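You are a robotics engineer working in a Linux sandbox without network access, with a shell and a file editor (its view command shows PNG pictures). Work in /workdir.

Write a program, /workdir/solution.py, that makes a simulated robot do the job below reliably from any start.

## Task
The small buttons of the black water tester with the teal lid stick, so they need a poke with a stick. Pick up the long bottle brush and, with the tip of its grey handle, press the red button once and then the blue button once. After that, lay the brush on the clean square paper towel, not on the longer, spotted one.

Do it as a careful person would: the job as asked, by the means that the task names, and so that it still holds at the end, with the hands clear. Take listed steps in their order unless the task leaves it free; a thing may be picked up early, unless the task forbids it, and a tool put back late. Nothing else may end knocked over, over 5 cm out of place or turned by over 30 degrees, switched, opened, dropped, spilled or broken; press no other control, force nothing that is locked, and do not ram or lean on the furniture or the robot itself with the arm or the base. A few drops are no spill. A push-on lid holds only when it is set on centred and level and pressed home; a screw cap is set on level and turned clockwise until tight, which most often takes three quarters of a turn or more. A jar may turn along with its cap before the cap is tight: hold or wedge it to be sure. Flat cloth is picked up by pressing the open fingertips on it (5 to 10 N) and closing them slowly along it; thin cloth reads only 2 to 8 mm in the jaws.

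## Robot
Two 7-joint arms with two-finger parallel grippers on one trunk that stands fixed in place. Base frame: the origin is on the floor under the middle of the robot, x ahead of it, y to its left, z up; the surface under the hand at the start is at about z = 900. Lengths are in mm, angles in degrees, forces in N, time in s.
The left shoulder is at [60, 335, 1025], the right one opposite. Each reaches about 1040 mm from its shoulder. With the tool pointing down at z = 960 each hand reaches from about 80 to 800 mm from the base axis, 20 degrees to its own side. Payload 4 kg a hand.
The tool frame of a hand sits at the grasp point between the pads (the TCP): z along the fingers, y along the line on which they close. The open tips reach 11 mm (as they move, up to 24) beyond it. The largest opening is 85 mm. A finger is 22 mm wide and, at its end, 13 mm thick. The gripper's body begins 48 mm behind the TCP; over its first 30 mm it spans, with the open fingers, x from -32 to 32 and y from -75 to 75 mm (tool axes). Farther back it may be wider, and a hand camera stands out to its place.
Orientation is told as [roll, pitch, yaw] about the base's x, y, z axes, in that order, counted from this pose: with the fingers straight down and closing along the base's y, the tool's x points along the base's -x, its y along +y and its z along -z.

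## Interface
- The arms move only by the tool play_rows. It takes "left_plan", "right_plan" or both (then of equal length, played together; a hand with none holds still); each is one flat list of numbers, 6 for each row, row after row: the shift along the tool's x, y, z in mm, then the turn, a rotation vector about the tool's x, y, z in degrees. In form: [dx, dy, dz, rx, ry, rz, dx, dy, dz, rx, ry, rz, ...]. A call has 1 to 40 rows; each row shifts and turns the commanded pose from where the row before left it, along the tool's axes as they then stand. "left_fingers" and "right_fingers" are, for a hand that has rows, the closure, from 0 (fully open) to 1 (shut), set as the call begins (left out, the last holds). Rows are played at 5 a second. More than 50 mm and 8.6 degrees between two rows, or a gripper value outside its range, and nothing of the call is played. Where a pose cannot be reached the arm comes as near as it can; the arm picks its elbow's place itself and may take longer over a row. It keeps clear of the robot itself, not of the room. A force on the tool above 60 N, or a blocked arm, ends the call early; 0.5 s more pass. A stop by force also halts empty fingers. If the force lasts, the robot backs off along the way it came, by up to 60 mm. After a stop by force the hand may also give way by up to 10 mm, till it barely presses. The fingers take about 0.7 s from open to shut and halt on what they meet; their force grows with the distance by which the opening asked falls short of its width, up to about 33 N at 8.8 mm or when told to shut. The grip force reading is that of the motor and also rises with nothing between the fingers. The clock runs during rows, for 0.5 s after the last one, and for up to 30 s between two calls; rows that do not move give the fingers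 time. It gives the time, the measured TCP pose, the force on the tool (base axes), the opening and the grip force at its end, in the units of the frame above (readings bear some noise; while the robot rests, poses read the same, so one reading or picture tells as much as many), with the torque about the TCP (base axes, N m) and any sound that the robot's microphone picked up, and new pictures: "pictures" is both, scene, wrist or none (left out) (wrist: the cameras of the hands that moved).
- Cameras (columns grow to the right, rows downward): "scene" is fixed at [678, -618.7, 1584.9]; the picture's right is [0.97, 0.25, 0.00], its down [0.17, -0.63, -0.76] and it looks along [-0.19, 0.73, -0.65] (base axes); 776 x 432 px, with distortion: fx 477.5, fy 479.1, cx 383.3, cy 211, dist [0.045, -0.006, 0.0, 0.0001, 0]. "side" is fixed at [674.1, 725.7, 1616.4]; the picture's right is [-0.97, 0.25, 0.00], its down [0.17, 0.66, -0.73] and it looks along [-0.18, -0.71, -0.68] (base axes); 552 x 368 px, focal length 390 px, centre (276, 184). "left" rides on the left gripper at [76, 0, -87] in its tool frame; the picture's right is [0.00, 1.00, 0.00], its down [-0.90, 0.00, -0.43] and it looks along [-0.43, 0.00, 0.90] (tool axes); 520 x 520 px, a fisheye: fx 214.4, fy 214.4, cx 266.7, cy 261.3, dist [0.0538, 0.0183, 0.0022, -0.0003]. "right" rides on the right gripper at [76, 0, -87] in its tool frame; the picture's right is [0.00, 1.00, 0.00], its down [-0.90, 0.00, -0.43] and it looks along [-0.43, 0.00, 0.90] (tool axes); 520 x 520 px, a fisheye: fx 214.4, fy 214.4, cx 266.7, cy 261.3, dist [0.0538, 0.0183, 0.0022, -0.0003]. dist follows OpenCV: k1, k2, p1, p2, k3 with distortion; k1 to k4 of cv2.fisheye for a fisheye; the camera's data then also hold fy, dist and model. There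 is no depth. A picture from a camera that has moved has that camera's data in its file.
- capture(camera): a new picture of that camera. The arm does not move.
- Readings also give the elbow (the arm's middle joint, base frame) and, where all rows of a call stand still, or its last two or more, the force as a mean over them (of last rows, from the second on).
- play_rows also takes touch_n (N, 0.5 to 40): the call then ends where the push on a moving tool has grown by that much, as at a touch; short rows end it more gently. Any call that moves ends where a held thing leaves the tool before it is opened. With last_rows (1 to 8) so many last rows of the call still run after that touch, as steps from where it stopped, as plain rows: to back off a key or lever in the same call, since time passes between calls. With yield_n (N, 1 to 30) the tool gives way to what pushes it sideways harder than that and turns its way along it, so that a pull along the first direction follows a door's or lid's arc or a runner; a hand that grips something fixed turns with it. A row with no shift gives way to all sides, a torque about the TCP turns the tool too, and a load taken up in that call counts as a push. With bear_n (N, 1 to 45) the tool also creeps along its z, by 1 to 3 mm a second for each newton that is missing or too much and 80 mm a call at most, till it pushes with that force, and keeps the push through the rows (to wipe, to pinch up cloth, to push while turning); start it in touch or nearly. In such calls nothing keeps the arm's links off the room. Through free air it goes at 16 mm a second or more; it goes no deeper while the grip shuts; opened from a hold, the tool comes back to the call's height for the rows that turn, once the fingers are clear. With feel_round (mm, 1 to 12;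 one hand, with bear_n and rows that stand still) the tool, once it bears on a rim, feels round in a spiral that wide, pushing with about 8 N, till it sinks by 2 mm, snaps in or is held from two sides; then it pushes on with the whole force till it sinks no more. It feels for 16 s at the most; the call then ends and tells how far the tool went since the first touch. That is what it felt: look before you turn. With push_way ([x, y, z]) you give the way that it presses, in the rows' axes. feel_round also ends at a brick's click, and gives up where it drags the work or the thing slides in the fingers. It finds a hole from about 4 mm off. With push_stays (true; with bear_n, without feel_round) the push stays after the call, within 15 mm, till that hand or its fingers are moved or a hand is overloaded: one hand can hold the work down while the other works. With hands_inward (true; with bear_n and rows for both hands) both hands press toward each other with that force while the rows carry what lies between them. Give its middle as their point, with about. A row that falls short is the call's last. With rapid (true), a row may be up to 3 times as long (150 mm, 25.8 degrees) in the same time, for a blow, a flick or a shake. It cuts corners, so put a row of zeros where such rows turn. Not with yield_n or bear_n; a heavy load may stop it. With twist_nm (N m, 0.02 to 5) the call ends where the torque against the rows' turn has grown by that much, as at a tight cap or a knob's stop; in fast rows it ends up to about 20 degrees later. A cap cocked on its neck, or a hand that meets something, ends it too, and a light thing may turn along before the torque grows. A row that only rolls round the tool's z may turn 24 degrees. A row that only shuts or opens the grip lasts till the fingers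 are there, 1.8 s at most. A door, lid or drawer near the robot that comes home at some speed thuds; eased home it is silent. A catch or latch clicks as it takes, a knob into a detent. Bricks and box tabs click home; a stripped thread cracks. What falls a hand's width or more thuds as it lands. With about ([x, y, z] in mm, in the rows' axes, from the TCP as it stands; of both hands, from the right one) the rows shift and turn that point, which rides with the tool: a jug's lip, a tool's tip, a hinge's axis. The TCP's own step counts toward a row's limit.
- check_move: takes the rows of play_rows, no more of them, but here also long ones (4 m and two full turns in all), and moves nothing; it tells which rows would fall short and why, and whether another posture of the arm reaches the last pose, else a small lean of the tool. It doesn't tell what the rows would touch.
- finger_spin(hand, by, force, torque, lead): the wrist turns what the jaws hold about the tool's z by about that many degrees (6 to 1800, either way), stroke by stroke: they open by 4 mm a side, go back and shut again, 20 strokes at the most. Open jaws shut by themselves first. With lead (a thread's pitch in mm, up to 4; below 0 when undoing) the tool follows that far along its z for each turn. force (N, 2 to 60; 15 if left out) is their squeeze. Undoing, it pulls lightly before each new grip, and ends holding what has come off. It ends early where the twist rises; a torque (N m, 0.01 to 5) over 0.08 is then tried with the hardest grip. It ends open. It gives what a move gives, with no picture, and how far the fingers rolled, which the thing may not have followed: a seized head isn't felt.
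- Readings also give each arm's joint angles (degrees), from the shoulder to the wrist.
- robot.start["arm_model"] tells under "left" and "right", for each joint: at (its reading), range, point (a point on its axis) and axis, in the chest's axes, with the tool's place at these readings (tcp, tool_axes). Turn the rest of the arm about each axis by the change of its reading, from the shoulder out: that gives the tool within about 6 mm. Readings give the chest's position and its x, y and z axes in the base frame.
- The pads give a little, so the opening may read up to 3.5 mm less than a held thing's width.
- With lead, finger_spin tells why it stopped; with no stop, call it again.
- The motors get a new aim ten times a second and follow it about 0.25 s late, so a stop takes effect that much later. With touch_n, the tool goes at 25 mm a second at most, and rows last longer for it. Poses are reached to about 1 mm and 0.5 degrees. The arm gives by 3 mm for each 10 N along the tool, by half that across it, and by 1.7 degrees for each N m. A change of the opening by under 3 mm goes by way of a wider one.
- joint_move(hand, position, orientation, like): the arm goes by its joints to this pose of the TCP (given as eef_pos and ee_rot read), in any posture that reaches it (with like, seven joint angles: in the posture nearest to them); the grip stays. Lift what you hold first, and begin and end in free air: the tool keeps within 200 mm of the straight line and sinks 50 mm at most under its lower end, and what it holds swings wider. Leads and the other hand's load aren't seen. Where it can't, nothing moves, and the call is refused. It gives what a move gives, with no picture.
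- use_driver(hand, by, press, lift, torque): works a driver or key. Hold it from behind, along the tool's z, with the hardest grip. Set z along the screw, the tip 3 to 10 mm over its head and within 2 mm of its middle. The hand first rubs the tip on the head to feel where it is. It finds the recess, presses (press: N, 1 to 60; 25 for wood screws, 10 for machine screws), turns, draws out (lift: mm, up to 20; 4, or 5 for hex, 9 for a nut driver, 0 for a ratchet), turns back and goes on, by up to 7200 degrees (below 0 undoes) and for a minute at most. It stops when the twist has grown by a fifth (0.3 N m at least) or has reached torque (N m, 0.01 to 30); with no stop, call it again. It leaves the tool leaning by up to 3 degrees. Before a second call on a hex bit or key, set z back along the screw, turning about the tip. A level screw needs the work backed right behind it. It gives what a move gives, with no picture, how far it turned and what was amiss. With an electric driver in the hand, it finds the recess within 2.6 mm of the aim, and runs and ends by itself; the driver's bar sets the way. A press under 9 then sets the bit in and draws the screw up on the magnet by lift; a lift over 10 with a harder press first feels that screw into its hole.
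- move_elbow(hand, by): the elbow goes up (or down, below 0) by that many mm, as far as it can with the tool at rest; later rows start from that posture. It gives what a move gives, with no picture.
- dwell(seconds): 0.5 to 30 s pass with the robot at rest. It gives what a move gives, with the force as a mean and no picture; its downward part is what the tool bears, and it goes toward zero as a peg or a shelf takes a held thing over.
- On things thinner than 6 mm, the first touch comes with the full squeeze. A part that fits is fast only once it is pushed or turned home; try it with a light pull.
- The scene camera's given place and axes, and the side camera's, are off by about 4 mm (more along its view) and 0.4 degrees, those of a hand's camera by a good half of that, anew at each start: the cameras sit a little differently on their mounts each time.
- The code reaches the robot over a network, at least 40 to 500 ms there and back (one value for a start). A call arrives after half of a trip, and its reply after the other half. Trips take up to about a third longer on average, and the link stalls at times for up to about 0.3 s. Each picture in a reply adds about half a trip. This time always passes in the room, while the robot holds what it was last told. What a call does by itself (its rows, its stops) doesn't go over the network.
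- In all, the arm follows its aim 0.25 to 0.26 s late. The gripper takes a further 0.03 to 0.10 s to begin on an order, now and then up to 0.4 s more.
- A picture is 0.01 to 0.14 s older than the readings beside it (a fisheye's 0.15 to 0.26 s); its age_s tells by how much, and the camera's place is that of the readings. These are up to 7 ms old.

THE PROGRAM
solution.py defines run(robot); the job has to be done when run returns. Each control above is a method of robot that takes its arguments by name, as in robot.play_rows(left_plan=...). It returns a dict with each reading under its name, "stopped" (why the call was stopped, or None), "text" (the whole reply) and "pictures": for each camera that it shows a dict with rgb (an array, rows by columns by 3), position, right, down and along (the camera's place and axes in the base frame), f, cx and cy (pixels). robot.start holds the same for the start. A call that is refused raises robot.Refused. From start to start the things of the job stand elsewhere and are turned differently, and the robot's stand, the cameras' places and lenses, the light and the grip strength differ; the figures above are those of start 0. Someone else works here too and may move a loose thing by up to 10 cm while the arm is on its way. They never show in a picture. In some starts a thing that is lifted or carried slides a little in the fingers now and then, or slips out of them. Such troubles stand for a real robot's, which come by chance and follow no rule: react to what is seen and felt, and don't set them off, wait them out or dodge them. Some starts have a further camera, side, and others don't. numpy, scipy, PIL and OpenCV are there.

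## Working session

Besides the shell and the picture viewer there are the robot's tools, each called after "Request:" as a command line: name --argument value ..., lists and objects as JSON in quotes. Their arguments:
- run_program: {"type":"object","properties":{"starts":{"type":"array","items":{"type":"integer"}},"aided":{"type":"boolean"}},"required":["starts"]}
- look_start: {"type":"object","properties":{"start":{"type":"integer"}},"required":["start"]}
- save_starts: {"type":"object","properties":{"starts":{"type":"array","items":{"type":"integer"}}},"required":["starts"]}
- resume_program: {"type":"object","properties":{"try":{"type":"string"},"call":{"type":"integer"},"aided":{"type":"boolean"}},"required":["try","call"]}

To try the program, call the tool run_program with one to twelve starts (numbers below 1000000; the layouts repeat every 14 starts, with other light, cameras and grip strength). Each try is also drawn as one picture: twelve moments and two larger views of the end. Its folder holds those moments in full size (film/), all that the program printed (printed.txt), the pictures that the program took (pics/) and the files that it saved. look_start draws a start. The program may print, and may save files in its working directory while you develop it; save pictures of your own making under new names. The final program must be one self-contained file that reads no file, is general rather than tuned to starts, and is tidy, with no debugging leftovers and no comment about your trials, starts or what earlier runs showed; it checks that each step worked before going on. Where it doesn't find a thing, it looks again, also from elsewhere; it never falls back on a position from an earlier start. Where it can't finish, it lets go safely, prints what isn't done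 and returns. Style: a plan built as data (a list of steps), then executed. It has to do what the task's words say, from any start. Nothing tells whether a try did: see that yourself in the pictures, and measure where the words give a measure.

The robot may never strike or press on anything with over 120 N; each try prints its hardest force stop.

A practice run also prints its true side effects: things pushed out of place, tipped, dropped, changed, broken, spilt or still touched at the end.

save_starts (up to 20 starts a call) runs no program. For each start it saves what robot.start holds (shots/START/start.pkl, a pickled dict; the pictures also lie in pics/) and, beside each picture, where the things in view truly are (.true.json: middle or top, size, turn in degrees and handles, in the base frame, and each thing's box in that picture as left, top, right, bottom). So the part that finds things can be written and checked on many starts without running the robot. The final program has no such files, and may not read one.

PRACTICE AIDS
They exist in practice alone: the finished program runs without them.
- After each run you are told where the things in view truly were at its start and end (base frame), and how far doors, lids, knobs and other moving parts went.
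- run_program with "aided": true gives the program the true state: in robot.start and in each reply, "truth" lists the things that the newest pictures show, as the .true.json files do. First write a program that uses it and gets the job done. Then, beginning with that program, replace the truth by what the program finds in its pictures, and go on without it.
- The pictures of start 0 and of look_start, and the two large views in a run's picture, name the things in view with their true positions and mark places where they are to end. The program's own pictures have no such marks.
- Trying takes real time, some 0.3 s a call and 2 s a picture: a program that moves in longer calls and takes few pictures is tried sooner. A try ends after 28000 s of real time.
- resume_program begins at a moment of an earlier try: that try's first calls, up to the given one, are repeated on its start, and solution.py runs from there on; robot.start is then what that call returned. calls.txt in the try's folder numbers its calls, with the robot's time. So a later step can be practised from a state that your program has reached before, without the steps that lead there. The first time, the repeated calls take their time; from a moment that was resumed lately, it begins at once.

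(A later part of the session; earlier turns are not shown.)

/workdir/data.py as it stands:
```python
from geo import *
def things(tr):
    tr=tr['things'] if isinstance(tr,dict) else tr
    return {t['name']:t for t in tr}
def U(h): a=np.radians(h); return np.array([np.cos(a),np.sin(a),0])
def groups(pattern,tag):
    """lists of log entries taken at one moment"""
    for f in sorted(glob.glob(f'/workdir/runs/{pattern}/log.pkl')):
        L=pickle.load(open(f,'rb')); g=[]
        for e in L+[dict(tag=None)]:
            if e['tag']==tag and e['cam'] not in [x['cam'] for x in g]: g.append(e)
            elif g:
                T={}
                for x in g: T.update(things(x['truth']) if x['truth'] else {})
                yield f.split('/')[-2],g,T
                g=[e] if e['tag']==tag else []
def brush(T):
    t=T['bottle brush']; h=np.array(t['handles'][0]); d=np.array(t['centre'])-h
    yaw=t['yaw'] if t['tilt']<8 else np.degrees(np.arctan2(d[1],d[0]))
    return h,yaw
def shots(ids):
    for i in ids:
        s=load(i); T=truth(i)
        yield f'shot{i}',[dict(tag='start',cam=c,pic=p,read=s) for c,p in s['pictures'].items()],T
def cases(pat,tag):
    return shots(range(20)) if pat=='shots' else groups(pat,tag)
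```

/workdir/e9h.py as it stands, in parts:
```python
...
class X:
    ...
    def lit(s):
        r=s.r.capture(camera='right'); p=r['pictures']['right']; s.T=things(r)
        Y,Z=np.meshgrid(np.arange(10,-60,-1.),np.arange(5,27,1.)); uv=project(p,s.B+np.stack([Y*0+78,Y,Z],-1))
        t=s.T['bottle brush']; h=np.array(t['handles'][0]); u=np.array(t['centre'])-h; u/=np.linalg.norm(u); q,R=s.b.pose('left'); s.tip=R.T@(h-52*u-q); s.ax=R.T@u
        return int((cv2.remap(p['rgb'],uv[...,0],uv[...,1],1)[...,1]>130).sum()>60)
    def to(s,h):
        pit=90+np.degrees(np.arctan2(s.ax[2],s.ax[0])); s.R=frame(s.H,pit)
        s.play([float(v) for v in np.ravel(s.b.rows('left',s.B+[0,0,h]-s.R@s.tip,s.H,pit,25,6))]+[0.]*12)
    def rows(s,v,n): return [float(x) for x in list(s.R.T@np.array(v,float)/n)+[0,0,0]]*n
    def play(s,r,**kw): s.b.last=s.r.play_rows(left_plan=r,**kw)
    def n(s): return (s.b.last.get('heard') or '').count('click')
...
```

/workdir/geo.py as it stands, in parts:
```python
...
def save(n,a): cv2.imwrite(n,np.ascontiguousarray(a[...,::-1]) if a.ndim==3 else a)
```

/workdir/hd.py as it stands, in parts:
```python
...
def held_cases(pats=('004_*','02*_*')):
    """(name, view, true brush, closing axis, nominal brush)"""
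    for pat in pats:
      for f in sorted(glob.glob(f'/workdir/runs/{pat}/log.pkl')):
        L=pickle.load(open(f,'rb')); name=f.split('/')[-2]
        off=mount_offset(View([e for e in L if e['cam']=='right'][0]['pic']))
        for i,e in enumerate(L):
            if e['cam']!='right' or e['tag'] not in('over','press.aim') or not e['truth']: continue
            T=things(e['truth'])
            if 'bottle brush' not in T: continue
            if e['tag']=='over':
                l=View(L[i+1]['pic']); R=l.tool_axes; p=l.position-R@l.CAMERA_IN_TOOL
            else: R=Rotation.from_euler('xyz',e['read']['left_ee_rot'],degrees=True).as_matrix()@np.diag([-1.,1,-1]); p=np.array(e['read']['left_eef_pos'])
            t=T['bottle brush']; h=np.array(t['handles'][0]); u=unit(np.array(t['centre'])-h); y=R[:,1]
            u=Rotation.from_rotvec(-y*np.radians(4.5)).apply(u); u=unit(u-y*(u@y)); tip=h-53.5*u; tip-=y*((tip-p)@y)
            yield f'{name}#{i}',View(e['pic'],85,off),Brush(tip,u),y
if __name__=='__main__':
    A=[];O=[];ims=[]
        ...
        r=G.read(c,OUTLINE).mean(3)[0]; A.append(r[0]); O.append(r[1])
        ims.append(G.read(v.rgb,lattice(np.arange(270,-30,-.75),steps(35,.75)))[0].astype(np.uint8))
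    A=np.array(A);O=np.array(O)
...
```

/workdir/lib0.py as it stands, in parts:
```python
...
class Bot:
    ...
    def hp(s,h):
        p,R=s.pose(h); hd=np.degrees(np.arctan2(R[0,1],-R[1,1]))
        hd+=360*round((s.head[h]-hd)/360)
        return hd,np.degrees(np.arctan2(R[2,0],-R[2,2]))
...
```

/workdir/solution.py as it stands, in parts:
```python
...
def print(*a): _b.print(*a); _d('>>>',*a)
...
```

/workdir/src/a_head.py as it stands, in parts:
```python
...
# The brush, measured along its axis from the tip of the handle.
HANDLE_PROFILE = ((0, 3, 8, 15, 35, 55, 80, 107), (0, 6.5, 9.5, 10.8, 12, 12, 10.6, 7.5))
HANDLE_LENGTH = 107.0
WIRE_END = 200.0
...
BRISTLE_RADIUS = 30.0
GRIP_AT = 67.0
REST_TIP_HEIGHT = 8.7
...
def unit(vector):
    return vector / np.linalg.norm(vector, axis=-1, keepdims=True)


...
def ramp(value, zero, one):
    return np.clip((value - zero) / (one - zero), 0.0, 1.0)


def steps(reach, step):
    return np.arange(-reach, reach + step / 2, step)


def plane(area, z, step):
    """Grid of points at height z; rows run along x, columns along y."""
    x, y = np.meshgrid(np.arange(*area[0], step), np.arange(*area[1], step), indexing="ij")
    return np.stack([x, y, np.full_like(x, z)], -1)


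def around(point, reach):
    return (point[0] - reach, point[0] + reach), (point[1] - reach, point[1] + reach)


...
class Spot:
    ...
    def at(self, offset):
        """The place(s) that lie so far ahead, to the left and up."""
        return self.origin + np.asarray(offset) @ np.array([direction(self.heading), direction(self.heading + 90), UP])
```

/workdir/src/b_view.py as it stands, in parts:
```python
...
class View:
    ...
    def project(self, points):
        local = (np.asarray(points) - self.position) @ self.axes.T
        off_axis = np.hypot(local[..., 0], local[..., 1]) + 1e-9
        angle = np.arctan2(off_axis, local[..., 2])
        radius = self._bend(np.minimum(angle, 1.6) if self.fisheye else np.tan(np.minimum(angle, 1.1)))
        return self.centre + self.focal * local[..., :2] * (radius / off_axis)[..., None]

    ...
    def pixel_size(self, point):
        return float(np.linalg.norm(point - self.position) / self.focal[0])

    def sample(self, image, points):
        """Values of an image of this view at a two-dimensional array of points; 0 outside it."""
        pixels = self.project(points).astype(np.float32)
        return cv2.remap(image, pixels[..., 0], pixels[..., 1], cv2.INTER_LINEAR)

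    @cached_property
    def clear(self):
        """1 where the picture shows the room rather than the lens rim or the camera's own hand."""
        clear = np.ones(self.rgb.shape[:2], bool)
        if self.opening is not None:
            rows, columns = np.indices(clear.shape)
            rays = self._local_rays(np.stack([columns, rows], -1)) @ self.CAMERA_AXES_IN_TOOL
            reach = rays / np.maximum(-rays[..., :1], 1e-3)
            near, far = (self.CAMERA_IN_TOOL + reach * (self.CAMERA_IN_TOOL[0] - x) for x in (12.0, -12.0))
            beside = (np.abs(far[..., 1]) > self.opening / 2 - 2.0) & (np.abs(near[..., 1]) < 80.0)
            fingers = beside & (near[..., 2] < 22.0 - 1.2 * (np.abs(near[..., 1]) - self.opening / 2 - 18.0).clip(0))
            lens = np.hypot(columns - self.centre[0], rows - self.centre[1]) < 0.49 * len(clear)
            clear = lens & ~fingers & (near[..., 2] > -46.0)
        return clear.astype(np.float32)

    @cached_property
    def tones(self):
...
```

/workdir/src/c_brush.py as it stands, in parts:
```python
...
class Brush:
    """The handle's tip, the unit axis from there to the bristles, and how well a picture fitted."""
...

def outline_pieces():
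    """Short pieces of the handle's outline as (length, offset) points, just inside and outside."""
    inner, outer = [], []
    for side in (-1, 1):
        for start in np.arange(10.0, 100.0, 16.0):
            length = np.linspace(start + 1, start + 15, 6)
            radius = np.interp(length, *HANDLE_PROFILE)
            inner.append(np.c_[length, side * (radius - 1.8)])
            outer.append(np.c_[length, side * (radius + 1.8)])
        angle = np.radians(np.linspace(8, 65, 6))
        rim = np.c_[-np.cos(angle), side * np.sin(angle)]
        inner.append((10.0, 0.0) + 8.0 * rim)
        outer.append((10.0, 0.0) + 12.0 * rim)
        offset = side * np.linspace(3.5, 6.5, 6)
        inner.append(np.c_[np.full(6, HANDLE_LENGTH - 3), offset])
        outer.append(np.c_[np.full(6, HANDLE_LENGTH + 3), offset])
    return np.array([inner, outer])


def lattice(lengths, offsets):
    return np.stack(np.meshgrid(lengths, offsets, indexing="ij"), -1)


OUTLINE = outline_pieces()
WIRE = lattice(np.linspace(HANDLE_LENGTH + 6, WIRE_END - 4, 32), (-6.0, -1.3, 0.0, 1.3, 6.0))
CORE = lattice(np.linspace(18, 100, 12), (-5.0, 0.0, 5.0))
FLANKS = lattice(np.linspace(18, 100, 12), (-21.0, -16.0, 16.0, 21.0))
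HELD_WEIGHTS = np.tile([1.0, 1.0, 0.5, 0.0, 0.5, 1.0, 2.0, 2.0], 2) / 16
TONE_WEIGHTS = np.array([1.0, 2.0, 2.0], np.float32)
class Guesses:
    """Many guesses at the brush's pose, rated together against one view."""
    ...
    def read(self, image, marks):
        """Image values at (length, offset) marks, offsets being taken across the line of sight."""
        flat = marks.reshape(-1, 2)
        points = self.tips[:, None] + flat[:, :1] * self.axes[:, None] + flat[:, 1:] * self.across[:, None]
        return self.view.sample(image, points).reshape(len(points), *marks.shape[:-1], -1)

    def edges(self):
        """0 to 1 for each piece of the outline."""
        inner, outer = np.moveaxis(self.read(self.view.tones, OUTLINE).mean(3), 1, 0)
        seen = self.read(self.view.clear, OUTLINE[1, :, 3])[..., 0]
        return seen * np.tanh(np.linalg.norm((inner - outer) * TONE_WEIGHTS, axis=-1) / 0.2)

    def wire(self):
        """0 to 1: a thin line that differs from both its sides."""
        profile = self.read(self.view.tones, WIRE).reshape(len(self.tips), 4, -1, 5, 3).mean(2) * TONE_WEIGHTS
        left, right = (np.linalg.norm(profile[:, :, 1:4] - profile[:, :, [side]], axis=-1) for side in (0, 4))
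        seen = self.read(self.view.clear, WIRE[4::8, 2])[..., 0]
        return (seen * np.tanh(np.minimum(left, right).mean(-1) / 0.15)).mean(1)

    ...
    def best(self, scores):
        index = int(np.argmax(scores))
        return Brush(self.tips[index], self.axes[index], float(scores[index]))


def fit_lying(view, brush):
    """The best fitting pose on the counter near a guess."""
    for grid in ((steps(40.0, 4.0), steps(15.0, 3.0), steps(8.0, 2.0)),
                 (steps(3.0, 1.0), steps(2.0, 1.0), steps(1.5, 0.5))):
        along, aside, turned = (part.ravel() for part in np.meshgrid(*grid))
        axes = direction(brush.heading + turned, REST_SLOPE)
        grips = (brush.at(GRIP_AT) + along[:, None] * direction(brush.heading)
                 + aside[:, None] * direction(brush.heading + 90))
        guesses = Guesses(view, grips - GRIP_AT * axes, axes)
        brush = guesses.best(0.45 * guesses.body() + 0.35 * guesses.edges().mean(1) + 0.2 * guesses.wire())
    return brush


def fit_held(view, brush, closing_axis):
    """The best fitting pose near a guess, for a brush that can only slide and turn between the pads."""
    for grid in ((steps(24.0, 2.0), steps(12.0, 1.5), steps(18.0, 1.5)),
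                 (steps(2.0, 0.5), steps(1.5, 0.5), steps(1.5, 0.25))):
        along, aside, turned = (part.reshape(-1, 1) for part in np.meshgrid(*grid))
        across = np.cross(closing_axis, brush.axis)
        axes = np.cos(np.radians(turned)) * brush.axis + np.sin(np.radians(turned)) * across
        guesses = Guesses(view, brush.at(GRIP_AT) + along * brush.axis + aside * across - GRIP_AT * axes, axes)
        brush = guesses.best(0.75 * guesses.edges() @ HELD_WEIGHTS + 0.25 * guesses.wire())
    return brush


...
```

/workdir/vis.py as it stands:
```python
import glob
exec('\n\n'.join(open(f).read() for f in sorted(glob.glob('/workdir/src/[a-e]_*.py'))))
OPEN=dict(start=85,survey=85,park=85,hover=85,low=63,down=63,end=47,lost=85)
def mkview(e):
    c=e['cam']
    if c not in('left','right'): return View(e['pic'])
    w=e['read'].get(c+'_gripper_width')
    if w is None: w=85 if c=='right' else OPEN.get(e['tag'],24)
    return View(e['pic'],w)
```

```bash
cd /workdir; cat > e14.py <<'E'
def run(robot):
    x=X(robot,-40); res={}
    ups={'up3':lambda:x.rows([0,0,15],5),'up10':lambda:x.rows([0,0,20],2),'up45':lambda:x.rows([0,0,45],1)}
    try:
        for i in range(40):
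            for k,up in ups.items():
                x.to(5); x.play(x.rows([0,0,-14],1 if i%2 else 5)+[0.]*12); c1=x.n(); a=x.lit(); tip=x.tip,x.ax
                x.play(up()); c2=x.n(); b=x.lit()
                res[k]=res.get(k,'')+('.' if a!=x.s else 'P')+('' if b==a else 'R')+('' if (c1,c2)==(1,0) else f'[{c1}{c2}]'); x.s=b
    finally:
        for k in res: print(k,res[k])
        print(x.b.last['left_joint angles'],x.b.hp('left'))
E
cat lib0.py e9h.py e14.py > solution.py
```

```text
(no output)
```

Request:
resume_program --try "004_start13" --call 44 --aided true

```text
start 13: the program ran to its end; ended at 620 s after 609 calls; force stops 0; side effects: bottle brush is still touched; picture: runs/022_start13/film.png
truly, at the start (base frame, mm): bottle brush middle [583.0, -4.0, 932.0], turned -168.0 degrees; power button middle [830.0, 105.0, 966.0], slid to -0.0 (shut 0.0, open 3.0); zero button middle [830.0, 148.0, 966.0], slid to -0.0 (shut 0.0, open 3.0); spare paper towel middle [500.0, 400.0, 900.0]; pool thermometer middle [730.0, -138.0, 907.0], turned -70.0 degrees; chlorine tablet middle [682.0, -268.0, 911.0], turned -90.0 degrees; chlorine tablet middle [710.0, -240.0, 911.0], turned -90.0 degrees; tablet tub middle [710.0, -268.0, 930.0], turned -90.0 degrees; chlorine tablet middle [710.0, -296.0, 911.0], turned -90.0 degrees; chlorine tablet middle [738.0, -268.0, 911.0], turned -90.0 degrees; read button middle [830.0, 55.0, 966.0], slid to -0.0 (shut 0.0, open 3.0); top right test bench drawer middle [701.0, -113.0, 769.0], slid to 0.0 (shut 0.0, open 655.0); spare sample bottle cap middle [850.0, -258.0, 1023.0], turned -84.0 degrees; chlorine comparator middle [678.0, 504.0, 947.0], turned -96.0 degrees
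truly, at the end (base frame, mm): bottle brush middle [827.0, 103.0, 1170.0], turned -33.0 degrees; power button middle [830.0, 105.0, 966.0], slid to -0.0 (shut 0.0, open 3.0); zero button middle [830.0, 148.0, 966.0], slid to -0.0 (shut 0.0, open 3.0); spare paper towel middle [500.0, 400.0, 900.0]; read button middle [830.0, 55.0, 966.0], slid to -0.0 (shut 0.0, open 3.0); photometer lid middle [901.0, 190.0, 991.0], turned to -0.0 degrees (shut 0.0, open 88.0); photometer middle [880.0, 130.0, 957.0], turned -90.0 degrees; pool thermometer middle [730.0, -138.0, 907.0], turned -70.0 degrees; spare sample bottle cap middle [850.0, -258.0, 1023.0], turned -84.0 degrees; chlorine tablet middle [710.0, -240.0, 911.0], turned -90.0 degrees; spare sample bottle middle [850.0, -258.0, 964.0], turned -84.0 degrees; tablet tub middle [710.0, -268.0, 930.0], turned -90.0 degrees; chlorine tablet middle [682.0, -268.0, 911.0], turned -90.0 degrees; yellow dropper cap middle [790.0, 390.0, 971.0], turned -85.0 degrees; blue dropper cap middle [900.0, 390.0, 971.0], turned -94.0 degrees; dpd dye dropper middle [790.0, 390.0, 940.0], turned -85.0 degrees
truly, parts that move: power button slides from 0 (shut) to 3 (open) mm: -0 at the start, -0 to 3 on the way, -0 at the end; zero button slides from 0 (shut) to 3 (open) mm: -0 at the start, -0 to -0 on the way, -0 at the end; read button slides from 0 (shut) to 3 (open) mm: -0 at the start, -0 to -0 on the way, -0 at the end; top right test bench drawer slides from 0 (shut) to 655 (open) mm: 0 at the start, 0 to 0 on the way, 0 at the end; photometer lid turns from 0 (shut) to 88 (open) degrees: -0 at the start, -0 to -0 on the way, -0 at the end; second right test bench drawer slides from 0 (shut) to 655 (open) mm: 0 at the start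, 0 to 0 on the way, 0 at the end
[-5.7, 41.3, -17.1, 77.3, -75.1, 24.4, 99.4]
up3 ..............R..R........................
up10 ...P....................................
up45 ........................................
[-8.5, 47.6, -17.2, 89.6, -127.3, 45.6, 155.9] (np.float64(-40.20161119634176), np.float64(85.80022946465517))
```

```bash
cd /workdir; export OMP_NUM_THREADS=1; sed -i 's/lattice(np.arange(270,-30,-.75),steps(35,.75))/lattice(np.arange(270,-30,-1.),steps(35,1.))/' hd.py; python hd.py
```

```text
0 [-1.02 -0.49 -0.26] [0.05 0.18 0.76] [-0.02  0.02  0.19] | out [-1.38 -0.7  -0.33]
1 [-0.88 -0.46 -0.17] [0.13 0.42 0.79] [0.01 0.08 0.19] | out [-1.09 -0.57 -0.19]
2 [-0.81 -0.5   0.06] [0.01 0.19 0.5 ] [-0.    0.03  0.14] | out [-0.93 -0.34  0.05]
3 [-1.01 -0.57 -0.03] [-0.03  0.01  0.18] [-0.02 -0.    0.04] | out [-0.63 -0.33  0.22]
4 [-0.51 -0.26  0.05] [-0.03  0.    0.35] [-0.01  0.01  0.09] | out [-0.3 -0.1  0.4]
5 [-0.55 -0.23  0.36] [-0.04 -0.    0.04] [-0.01  0.    0.04] | out [-0.24  0.07  0.46]
6 [-0.64 -0.39 -0.15] [0.03 0.1  0.26] [-0.03 -0.01  0.01] | out [-1.03 -0.66 -0.33]
7 [-0.58 -0.38  0.16] [-0.03  0.01  0.05] [-0.01  0.    0.07] | out [-0.41 -0.01  0.43]
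8 [-0.65 -0.13  0.25] [0.04 0.12 0.32] [-0.03 -0.02  0.01] | out [-0.94 -0.47  0.03]
9 [-0.32 -0.04  0.24] [0.04 0.1  0.37] [-0.02 -0.01  0.05] | out [-0.83 -0.31  0.17]
10 [-0.88 -0.48 -0.02] [0.02 0.08 0.32] [-0.02 -0.01  0.04] | out [-1.2  -0.51 -0.02]
11 [-1.31 -1.08 -0.71] [-0.02  0.01  0.1 ] [-0.03 -0.01  0.  ] | out [-1.44 -1.18 -0.66]
12 [-0.79 -0.54 -0.34] [-0.01  0.04  0.09] [-0.03 -0.01  0.  ] | out [-1.09 -0.77 -0.41]
13 [-0.55 -0.31  0.15] [-0.04  0.06  0.1 ] [-0.02 -0.01  0.03] | out [-0.44 -0.13  0.51]
14 [-0.64 -0.25  0.11] [0.04 0.13 0.2 ] [-0.05 -0.03 -0.01] | out [-0.81 -0.44 -0.06]
15 [-0.54 -0.23  0.18] [-0.02  0.08  0.12] [-0.02 -0.01  0.01] | out [-0.27 -0.09  0.36]
```

View /workdir/z.png

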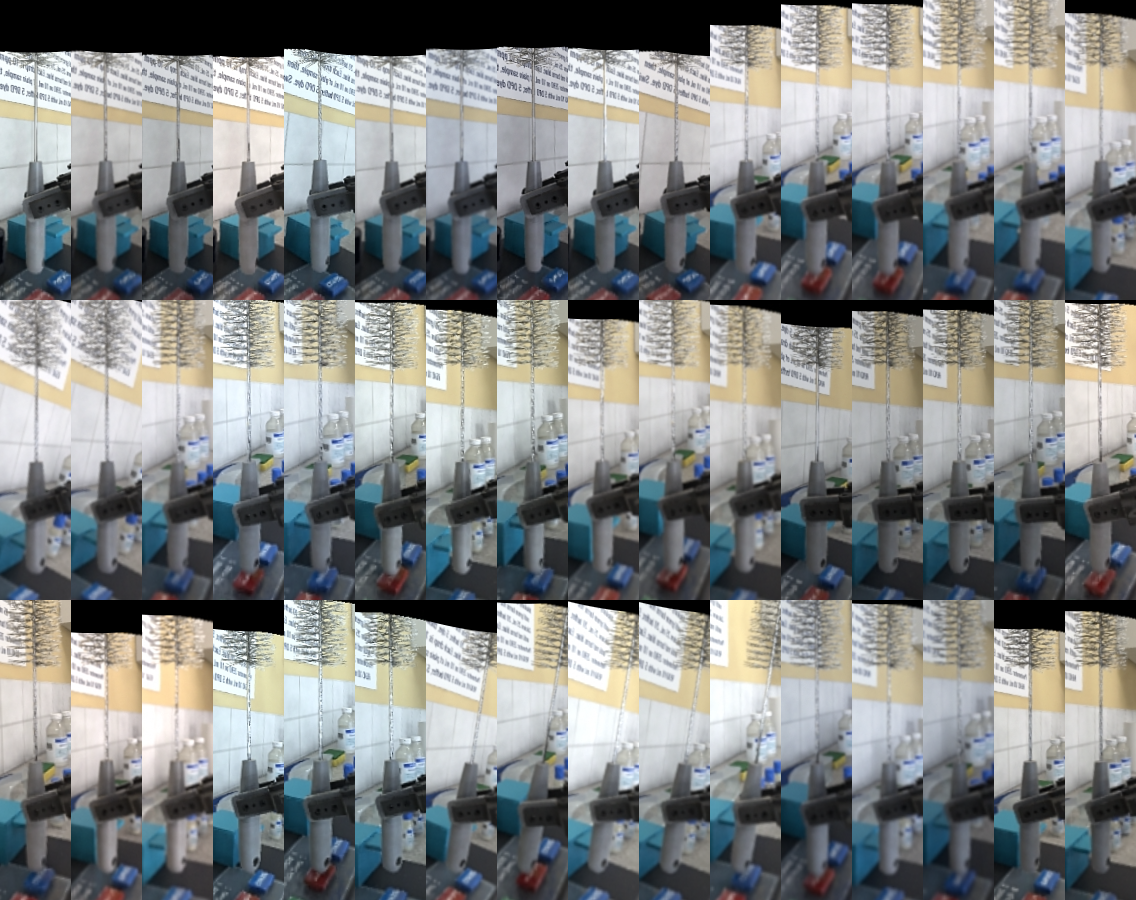

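```bash
cd /workdir; export OMP_NUM_THREADS=1; cat > t20.py <<'E'
from hd import *
import time,vis
BARE=lattice(np.r_[np.linspace(4,48,12),np.linspace(87,104,8)],(-3.0,0.0,3.0))
def grey(view):
    bright, blue, green, _ = cv2.split(view.contrast)
    return (ramp(bright,-1.0,-0.7)*ramp(bright,0.5,0.3)*ramp(np.abs(blue-0.08),0.3,0.15)*ramp(np.abs(green),0.1,0.05)).astype(np.float32)
def fit(view,brush,closing_axis,pw,gw):
    g=grey(view); first=brush
    for grid in ((steps(20.0, 2.0), steps(9.0, 1.5), steps(15.0, 1.5)),(steps(2.0, 0.5), steps(1.5, 0.5), steps(1.5, 0.25))):
        along, aside, turned = (part.reshape(-1, 1) for part in np.meshgrid(*grid))
        across = np.cross(closing_axis, brush.axis)
        axes = np.cos(np.radians(turned)) * brush.axis + np.sin(np.radians(turned)) * across
        G = Guesses(view, brush.at(GRIP_AT) + along * brush.axis + aside * across - GRIP_AT * axes, axes)
        s=(0.75*G.edges()@HELD_WEIGHTS+0.25*G.wire())*G.read(g,BARE).mean((1,2,3))**gw-pw*((along/20)**2+(turned/15)**2)[:,0]
        brush=G.best(s)
    return brush,s
if __name__=='__main__':
  rng=np.random.default_rng(0); C=list(held_cases()); print(len(C))
  for pw,gw in ((0,1),(0.05,1),(0,2)):
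    E=[];rng=np.random.default_rng(0)
    for n,v,b,y in C:
        a=np.radians(rng.uniform(-9,9)); ac=np.cross(y,b.axis); ax=np.cos(a)*b.axis+np.sin(a)*ac
        p=Brush(b.at(GRIP_AT)+rng.uniform(-10,10)*b.axis+rng.uniform(-4,4)*ac-GRIP_AT*ax,ax)
        r,s=fit(v,p,y,pw,gw); d=r.tip-b.tip; e=(d@b.axis,d@ac,np.degrees(np.arcsin(r.axis@ac)),r.score); E.append(e)
        if np.hypot(*e[:2])>4.5: print('  ',n,np.round(e,2))
    print(pw,gw,np.percentile(E,[0,5,50,95,100],axis=0).round(2).T)
E
time python t20.py
```

```text
113
   021_start11#12 [ 4.25 -2.99  0.82  0.83]
   021_start11#18 [-1.77 -4.42  3.32  0.78]
   021_start12#17 [-0.05  4.96 -1.16  0.83]
   021_start4#19 [-0.96 -6.84  9.13  0.87]
   021_start4#20 [-1.41 -7.26  9.04  0.83]
   021_start4#21 [-1.76 -6.77  9.17  0.84]
   021_start4#23 [-0.02 -5.83  8.3   0.83]
   021_start4#24 [-0.91 -6.48  8.79  0.83]
   021_start4#25 [ 0.08 -4.78  8.41  0.83]
   021_start4#26 [-1.33 -5.42  8.54  0.84]
   021_start4#27 [-0.99 -6.96  9.53  0.79]
   021_start4#28 [-0.77 -6.54  8.89  0.83]
   021_start5#16 [-1.    5.26 -1.23  0.82]
0 1 [[-2.39 -1.9  -0.2   1.8   4.25]
 [-7.26 -6.09  0.87  3.12  5.26]
 [-1.23 -0.84 -0.1   8.64  9.53]
 [ 0.76  0.78  0.86  0.94  0.96]]
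   021_start11#12 [ 4.25 -2.99  0.82  0.83]
   021_start11#18 [-1.77 -4.42  3.32  0.78]
   021_start12#17 [-0.05  4.96 -1.16  0.83]
   021_start4#19 [-0.96 -6.84  9.13  0.87]
   021_start4#20 [-1.41 -7.26  9.04  0.83]
   021_start4#21 [-1.76 -6.77  9.17  0.84]
   021_start4#23 [-0.02 -5.83  8.3   0.83]
   021_start4#24 [-1.04 -6.57  8.79  0.83]
   021_start4#25 [ 0.08 -4.78  8.41  0.83]
   021_start4#26 [-1.33 -5.42  8.54  0.84]
   021_start4#27 [-0.99 -6.96  9.53  0.79]
   021_start4#28 [-0.77 -6.54  8.89  0.83]
   021_start5#16 [-1.    5.26 -1.23  0.82]
0.05 1 [[-2.61 -1.9  -0.2   1.8   4.25]
 [-7.26 -6.11  0.86  3.12  5.26]
 [-1.23 -0.84 -0.1   8.64  9.53]
 [ 0.76  0.78  0.86  0.94  0.96]]
   021_start10#19 [-4.66  1.09  0.19  0.78]
   021_start11#12 [ 3.77 -3.8   1.07  0.82]
   021_start11#18 [-1.77 -4.42  3.32  0.78]
   021_start12#17 [-0.05  4.96 -1.16  0.83]
   021_start4#19 [-0.96 -6.84  9.13  0.87]
   021_start4#20 [-1.41 -7.26  9.04  0.82]
   021_start4#21 [-1.76 -6.77  9.17  0.83]
   021_start4#23 [-0.02 -5.83  8.3   0.83]
   021_start4#24 [-0.91 -6.48  8.79  0.83]
   021_start4#25 [ 0.08 -4.78  8.41  0.83]
   021_start4#26 [-1.33 -5.42  8.54  0.84]
   021_start4#27 [-0.99 -6.96  9.53  0.79]
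   021_start4#28 [-1.75 -6.69  8.89  0.82]
   021_start5#16 [-1.    5.26 -1.23  0.82]
0 2 [[-4.66 -2.24 -0.46  1.76  3.77]
 [-7.26 -6.09  0.98  3.12  5.26]
 [-1.23 -0.9  -0.09  8.64  9.53]
 [ 0.76  0.77  0.85  0.94  0.96]]
real	7m2.739s
user	2m45.336s
sys	4m16.824s
```

```bash
cd /workdir; export OMP_NUM_THREADS=1 MALLOC_MMAP_THRESHOLD_=1000000000 MALLOC_TRIM_THRESHOLD_=2000000000; cat > t21.py <<'E'
from t20 import *
want=sys.argv[1:]; ims=[]
for n,v,b,y in held_cases(('021_*',)):
    if n not in want: continue
    r,s=fit(v,b,y,0,1); d=r.tip-b.tip; print(n,d.round(1),r.score)
    c=v.project(b.at(55)).astype(int); k=5; im=cv2.resize(v.rgb[c[1]-75:c[1]+60,c[0]-30:c[0]+30],None,fx=k,fy=k,interpolation=cv2.INTER_CUBIC)
    for br,col in((b,(0,255,0)),(r,(255,0,0))):
        ac=unit(np.cross(br.axis,br.tip-v.position)); L=np.arange(0,108,3.)
        for sd in(-1,1):
            for p in v.project(br.tip+L[:,None]*br.axis+sd*np.interp(L,*HANDLE_PROFILE)[:,None]*ac): cv2.circle(im,tuple(((p-c+(30,75)+.5)*k).astype(int).tolist()),1,col,-1)
    ims.append(im)
save('z.png',np.hstack(ims))
E
time python t21.py 021_start11#12 021_start11#18 021_start12#17 021_start5#16 021_start10#19
```

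```text
Traceback (most recent call last):
  File "/workdir/t21.py", line 2, in <module>
    want=sys.argv[1:]; ims=[]
         ^^^
NameError: name 'sys' is not defined. Did you forget to import 'sys'?

real	0m0.998s
user	0m0.485s
sys	0m0.149s
```

```bash
cd /workdir; export OMP_NUM_THREADS=1 MALLOC_MMAP_THRESHOLD_=1000000000 MALLOC_TRIM_THRESHOLD_=2000000000; sed -i '1a import sys' t21.py; time python t21.py 021_start11#12 021_start11#18 021_start12#17 021_start5#16 021_start10#19
```

```text
021_start10#19 [-1.4  0.3 -2. ] 0.794780191209401
021_start11#12 [ 1.6 -0.3 -0. ] 0.8305206447839737
021_start11#18 [ 4.5 -0.9 -1.8] 0.77840488279021
021_start12#17 [-4.6  0.9  0. ] 0.8280131309177984
021_start5#16 [-5.4  1.  -0.4] 0.8190088961273432
real	0m29.729s
user	0m3.437s
sys	0m25.859s
```

View /workdir/z.png

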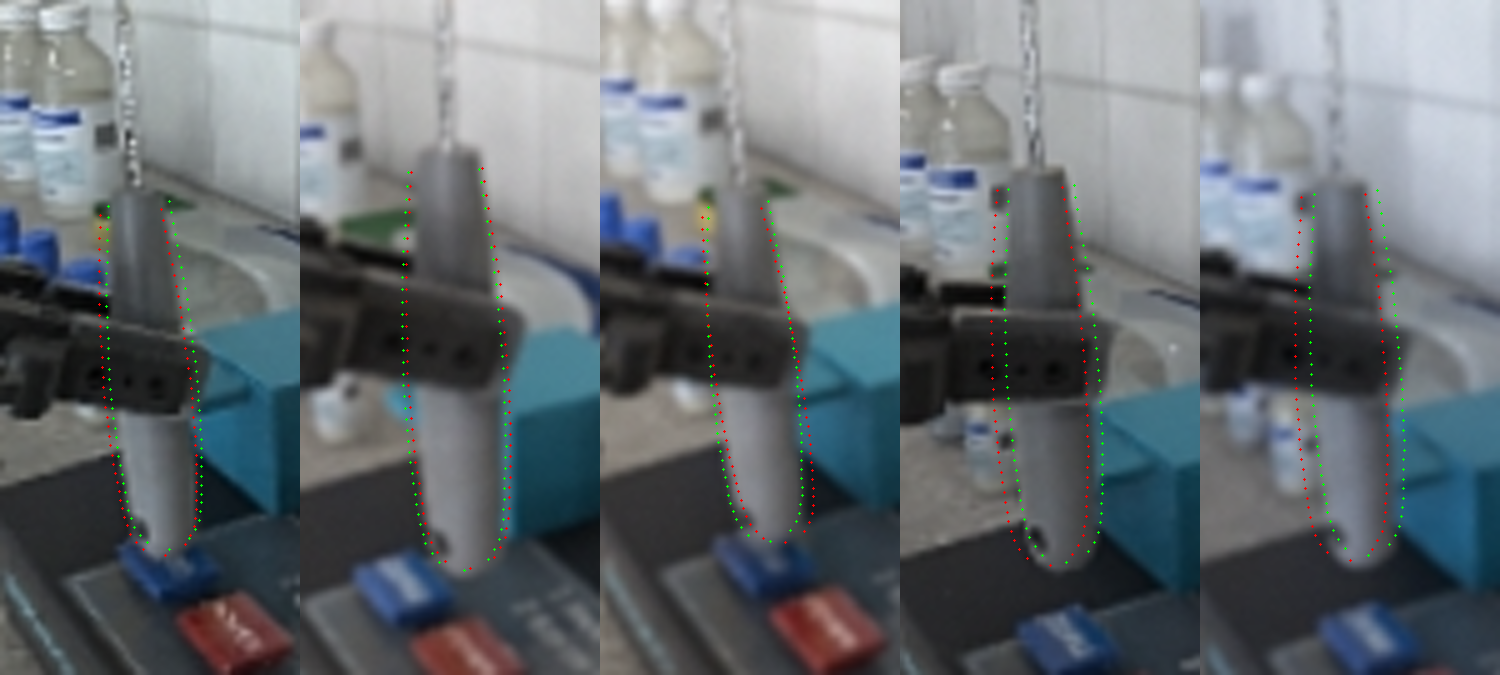

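```bash
cd /workdir; export OMP_NUM_THREADS=1; unset MALLOC_MMAP_THRESHOLD_; cat > t22.py <<'E'
from hd import *
S=np.arange(-15,125,.5); O=steps(20,.5); ims=[]
for n,v,b,y in held_cases(('02*_*',)):
    if 'start4' in n: continue
    G=Guesses(v,b.tip[None],b.axis[None]); pts=b.tip+S[:,None,None]*b.axis+O[None,:,None]*G.across[0]
    ims.append(v.sample(v.tones,pts)*TONE_WEIGHTS)
ims=np.array(ims); np.save('/tmp/ims.npy',ims)
def grad(a): return np.tanh(np.sqrt(sum(cv2.Sobel(a[...,c],cv2.CV_32F,*o)**2 for c in range(3) for o in((1,0),(0,1))))/8/.08)
g=np.array([grad(a) for a in ims]); m=g.mean(0); sh=np.zeros((len(g),2),int)
for it in range(3):
    al=[]
    for i,a in enumerate(g):
        r=cv2.matchTemplate(a,m[10:-10,10:-10],cv2.TM_CCOEFF_NORMED); sh[i]=np.array(np.unravel_index(r.argmax(),r.shape))-10
    sh-=np.round(sh.mean(0)).astype(int); m=np.mean([np.roll(a,-s,(0,1)) for a,s in zip(g,sh)],0)
print(sh.std(0)/2)
for s in(1,3,5,8,12,18,25,35,45,52,84,90,96,102,106):
    r=m[int((s+15)*2)]; print(s,O[:36][r[:36].argmax()],O[45:][r[45:].argmax()])
c=m[:,36:45].mean(1); print('ends',S[:60][c[:60].argmax()],S[230:][c[230:].argmax()])
mean=np.mean([np.roll(a,-s,(0,1)) for a,s in zip(ims,sh)],0)[...,0]
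save('z.png',cv2.resize(np.hstack([m/m.max(),(mean-mean.min())/np.ptp(mean)])[::-1]*255,None,fx=3,fy=3).astype(np.uint8)[...,None].repeat(3,-1))
E
time python t22.py
```

```text
[2.07016245 0.68726161]
1 -8.0 8.5
3 -8.5 9.5
5 -9.0 10.5
8 -9.5 6.0
12 -10.0 11.0
18 -10.0 11.5
25 -10.0 11.5
35 -10.5 12.5
45 -10.0 11.5
52 -12.0 11.0
84 -8.0 10.5
90 -7.5 9.0
96 -7.0 8.5
102 -6.5 8.0
106 -6.0 7.5
ends -3.5 110.0
real	0m16.011s
user	0m2.815s
sys	0m12.661s
```

View /workdir/z.png

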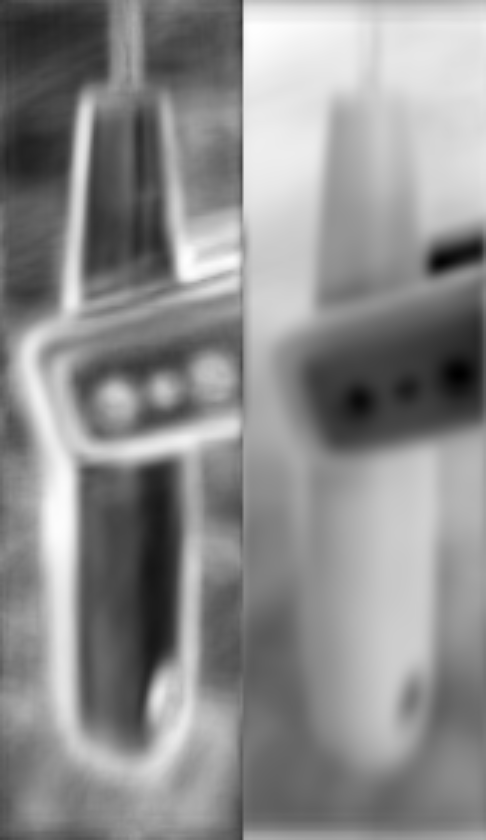

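```bash
cd /workdir; export OMP_NUM_THREADS=1; python - <<'E'
import re
p='src/a_head.py'; s=open(p).read()
s=s.replace("HANDLE_PROFILE = ((0, 3, 8, 15, 35, 55, 80, 107), (0, 6.5, 9.5, 10.8, 12, 12, 10.6, 7.5))\nHANDLE_LENGTH = 107.0","HANDLE_PROFILE = ((0, 3, 8, 15, 35, 55, 82, 110), (0, 6.5, 9.7, 11.2, 12, 12, 10.6, 7.5))\nHANDLE_FLATNESS = 0.89\nHANDLE_LENGTH = 110.0")
s=s.replace("GRIP_AT = 67.0","GRIP_AT = 68.0")
open(p,'w').write(s)
p='src/c_brush.py'; s=open(p).read()
s=s.replace('''def outline_pieces():''','''def outline_pieces(flatness):''')
s=s.replace("np.arange(10.0, 100.0, 16.0)","np.arange(12.0, 100.0, 16.0)")
s=s.replace("radius = np.interp(length, *HANDLE_PROFILE)","radius = flatness * np.interp(length, *HANDLE_PROFILE)")
s=s.replace("rim = np.c_[-np.cos(angle), side * np.sin(angle)]","rim = np.c_[-np.cos(angle), side * flatness * np.sin(angle)]")
s=s.replace("offset = side * np.linspace(3.5, 6.5, 6)","offset = side * flatness * np.linspace(3.5, 6.5, 6)")
s=s.replace("OUTLINE = outline_pieces()\n","TOP_OUTLINE, SIDE_OUTLINE = outline_pieces(1.0), outline_pieces(HANDLE_FLATNESS)\n")
s=s.replace("HELD_WEIGHTS =","BESIDE_FINGERS = lattice(np.r_[np.linspace(4, 49, 12), np.linspace(88, 106, 8)], (-3.0, 0.0, 3.0))\nHELD_WEIGHTS =")
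s=s.replace("def edges(self):","def edges(self, outline):").replace("self.view.tones, OUTLINE)","self.view.tones, outline)").replace("OUTLINE[1, :, 3]","outline[1, :, 3]")
s=s.replace("guesses.edges().mean(1)","guesses.edges(TOP_OUTLINE).mean(1)")
s=s.replace("""        brush = guesses.best(0.75 * guesses.edges() @ HELD_WEIGHTS + 0.25 * guesses.wire())""","""        grey = guesses.read(view.grey, BESIDE_FINGERS).mean((1, 2, 3))
        brush = guesses.best(grey * (0.75 * guesses.edges(SIDE_OUTLINE) @ HELD_WEIGHTS + 0.25 * guesses.wire()))""")
s=s.replace("((steps(24.0, 2.0), steps(12.0, 1.5), steps(18.0, 1.5)),","((steps(24.0, 2.0), steps(10.5, 1.5), steps(18.0, 1.5)),")
open(p,'w').write(s)
p='src/b_view.py'; s=open(p).read()
s=s.replace('''    @cached_property
    def handle_like(self):''','''    @cached_property
    def grey(self):
        """0 to 1: neither coloured, black nor white."""
        bright, blue, green, _ = cv2.split(self.contrast)
        return (ramp(bright, -1.0, -0.7) * ramp(bright, 0.5, 0.3)
                * ramp(np.abs(blue - 0.08), 0.3, 0.15) * ramp(np.abs(green), 0.1, 0.05)).astype(np.float32)

    @cached_property
    def handle_like(self):''')
open(p,'w').write(s)
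E
sed -i 's/h-53.5\*u/h-55*u/' hd.py; sed -i 's/h-52\*d/h-55*d/' shim.py
cat > t20.py <<'E'
from hd import *
import sys
rng=np.random.default_rng(0); E=[]
for n,v,b,y in held_cases(tuple(sys.argv[1:]) or ('004_*','02*_*')):
    if '021_start4' in n: continue
    a=np.radians(rng.uniform(-9,9)); ac=np.cross(y,b.axis); ax=np.cos(a)*b.axis+np.sin(a)*ac
    p=Brush(b.at(GRIP_AT)+rng.uniform(-10,10)*b.axis+rng.uniform(-4,4)*ac-GRIP_AT*ax,ax)
    r=fit_held(v,p,y); d=r.tip-b.tip; e=(d@b.axis,d@ac,np.degrees(np.arcsin(r.axis@ac)),r.score); E.append(e)
    if np.hypot(*e[:2])>3.5: print('  ',n,np.round(e,2))
print(np.percentile(E,[0,5,50,95,100],axis=0).round(2).T)
E
time python t20.py
```

```text
   021_start10#13 [-3.06  1.77 -0.26  0.85]
   021_start7#13 [ 1.91  3.02 -0.73  0.91]
   021_start9#13 [-3.05  1.91 -0.11  0.83]
[[-3.06 -2.27 -0.61  1.51  1.91]
 [-3.49 -1.26  0.79  2.8   3.2 ]
 [-1.06 -0.73 -0.12  0.66  3.94]
 [ 0.77  0.79  0.88  0.95  0.97]]
real	5m42.264s
user	1m34.391s
sys	3m55.638s
```

```bash
cd /workdir; export OMP_NUM_THREADS=1; sed -i 's/((steps(24.0, 2.0), steps(10.5, 1.5), steps(18.0, 1.5)),/((steps(24.0, 3.0), steps(10.5, 1.5), steps(18.0, 2.0)),/; s/(steps(2.0, 0.5), steps(1.5, 0.5), steps(1.5, 0.25))):/(steps(3.0, 0.5), steps(1.5, 0.5), steps(1.5, 0.25))):/' src/c_brush.py
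cat > t15.py <<'E'
import sys
from data import *
from vis import *
pat,tag=sys.argv[1:3]
ims=[];done=set()
for n,g,T in cases(pat,tag):
    if n in done or 'spare paper towel' not in T: continue
    done.add(n)
    c=T['spare paper towel']['centre']; r=[]
    P=plane(around(c,260),900,3.5)[::-1,::-1]
    for cam in('left','right'):
        e=[e for e in g if e['cam']==cam]
        v=mkview(e[0]); m=np.dstack([v.sample(v.paper,P)]*2+[v.sample(v.clear,P)*.5])
        r.append(np.hstack([v.sample(v.rgb,P),(m*255).astype(np.uint8)]))
    a=np.hstack(r); cv2.putText(a,n,(3,14),0,.5,(255,0,0),1); ims.append(a)
ims=ims[:14]
if len(ims)%2: ims.append(ims[0]*0)
save('z.png',np.hstack([np.vstack(ims[::2]),np.vstack(ims[1::2])]))
E
time python t15.py '02[01]_*' lay_on_towel
```

```text
real	0m9.225s
user	0m3.524s
sys	0m5.093s
```

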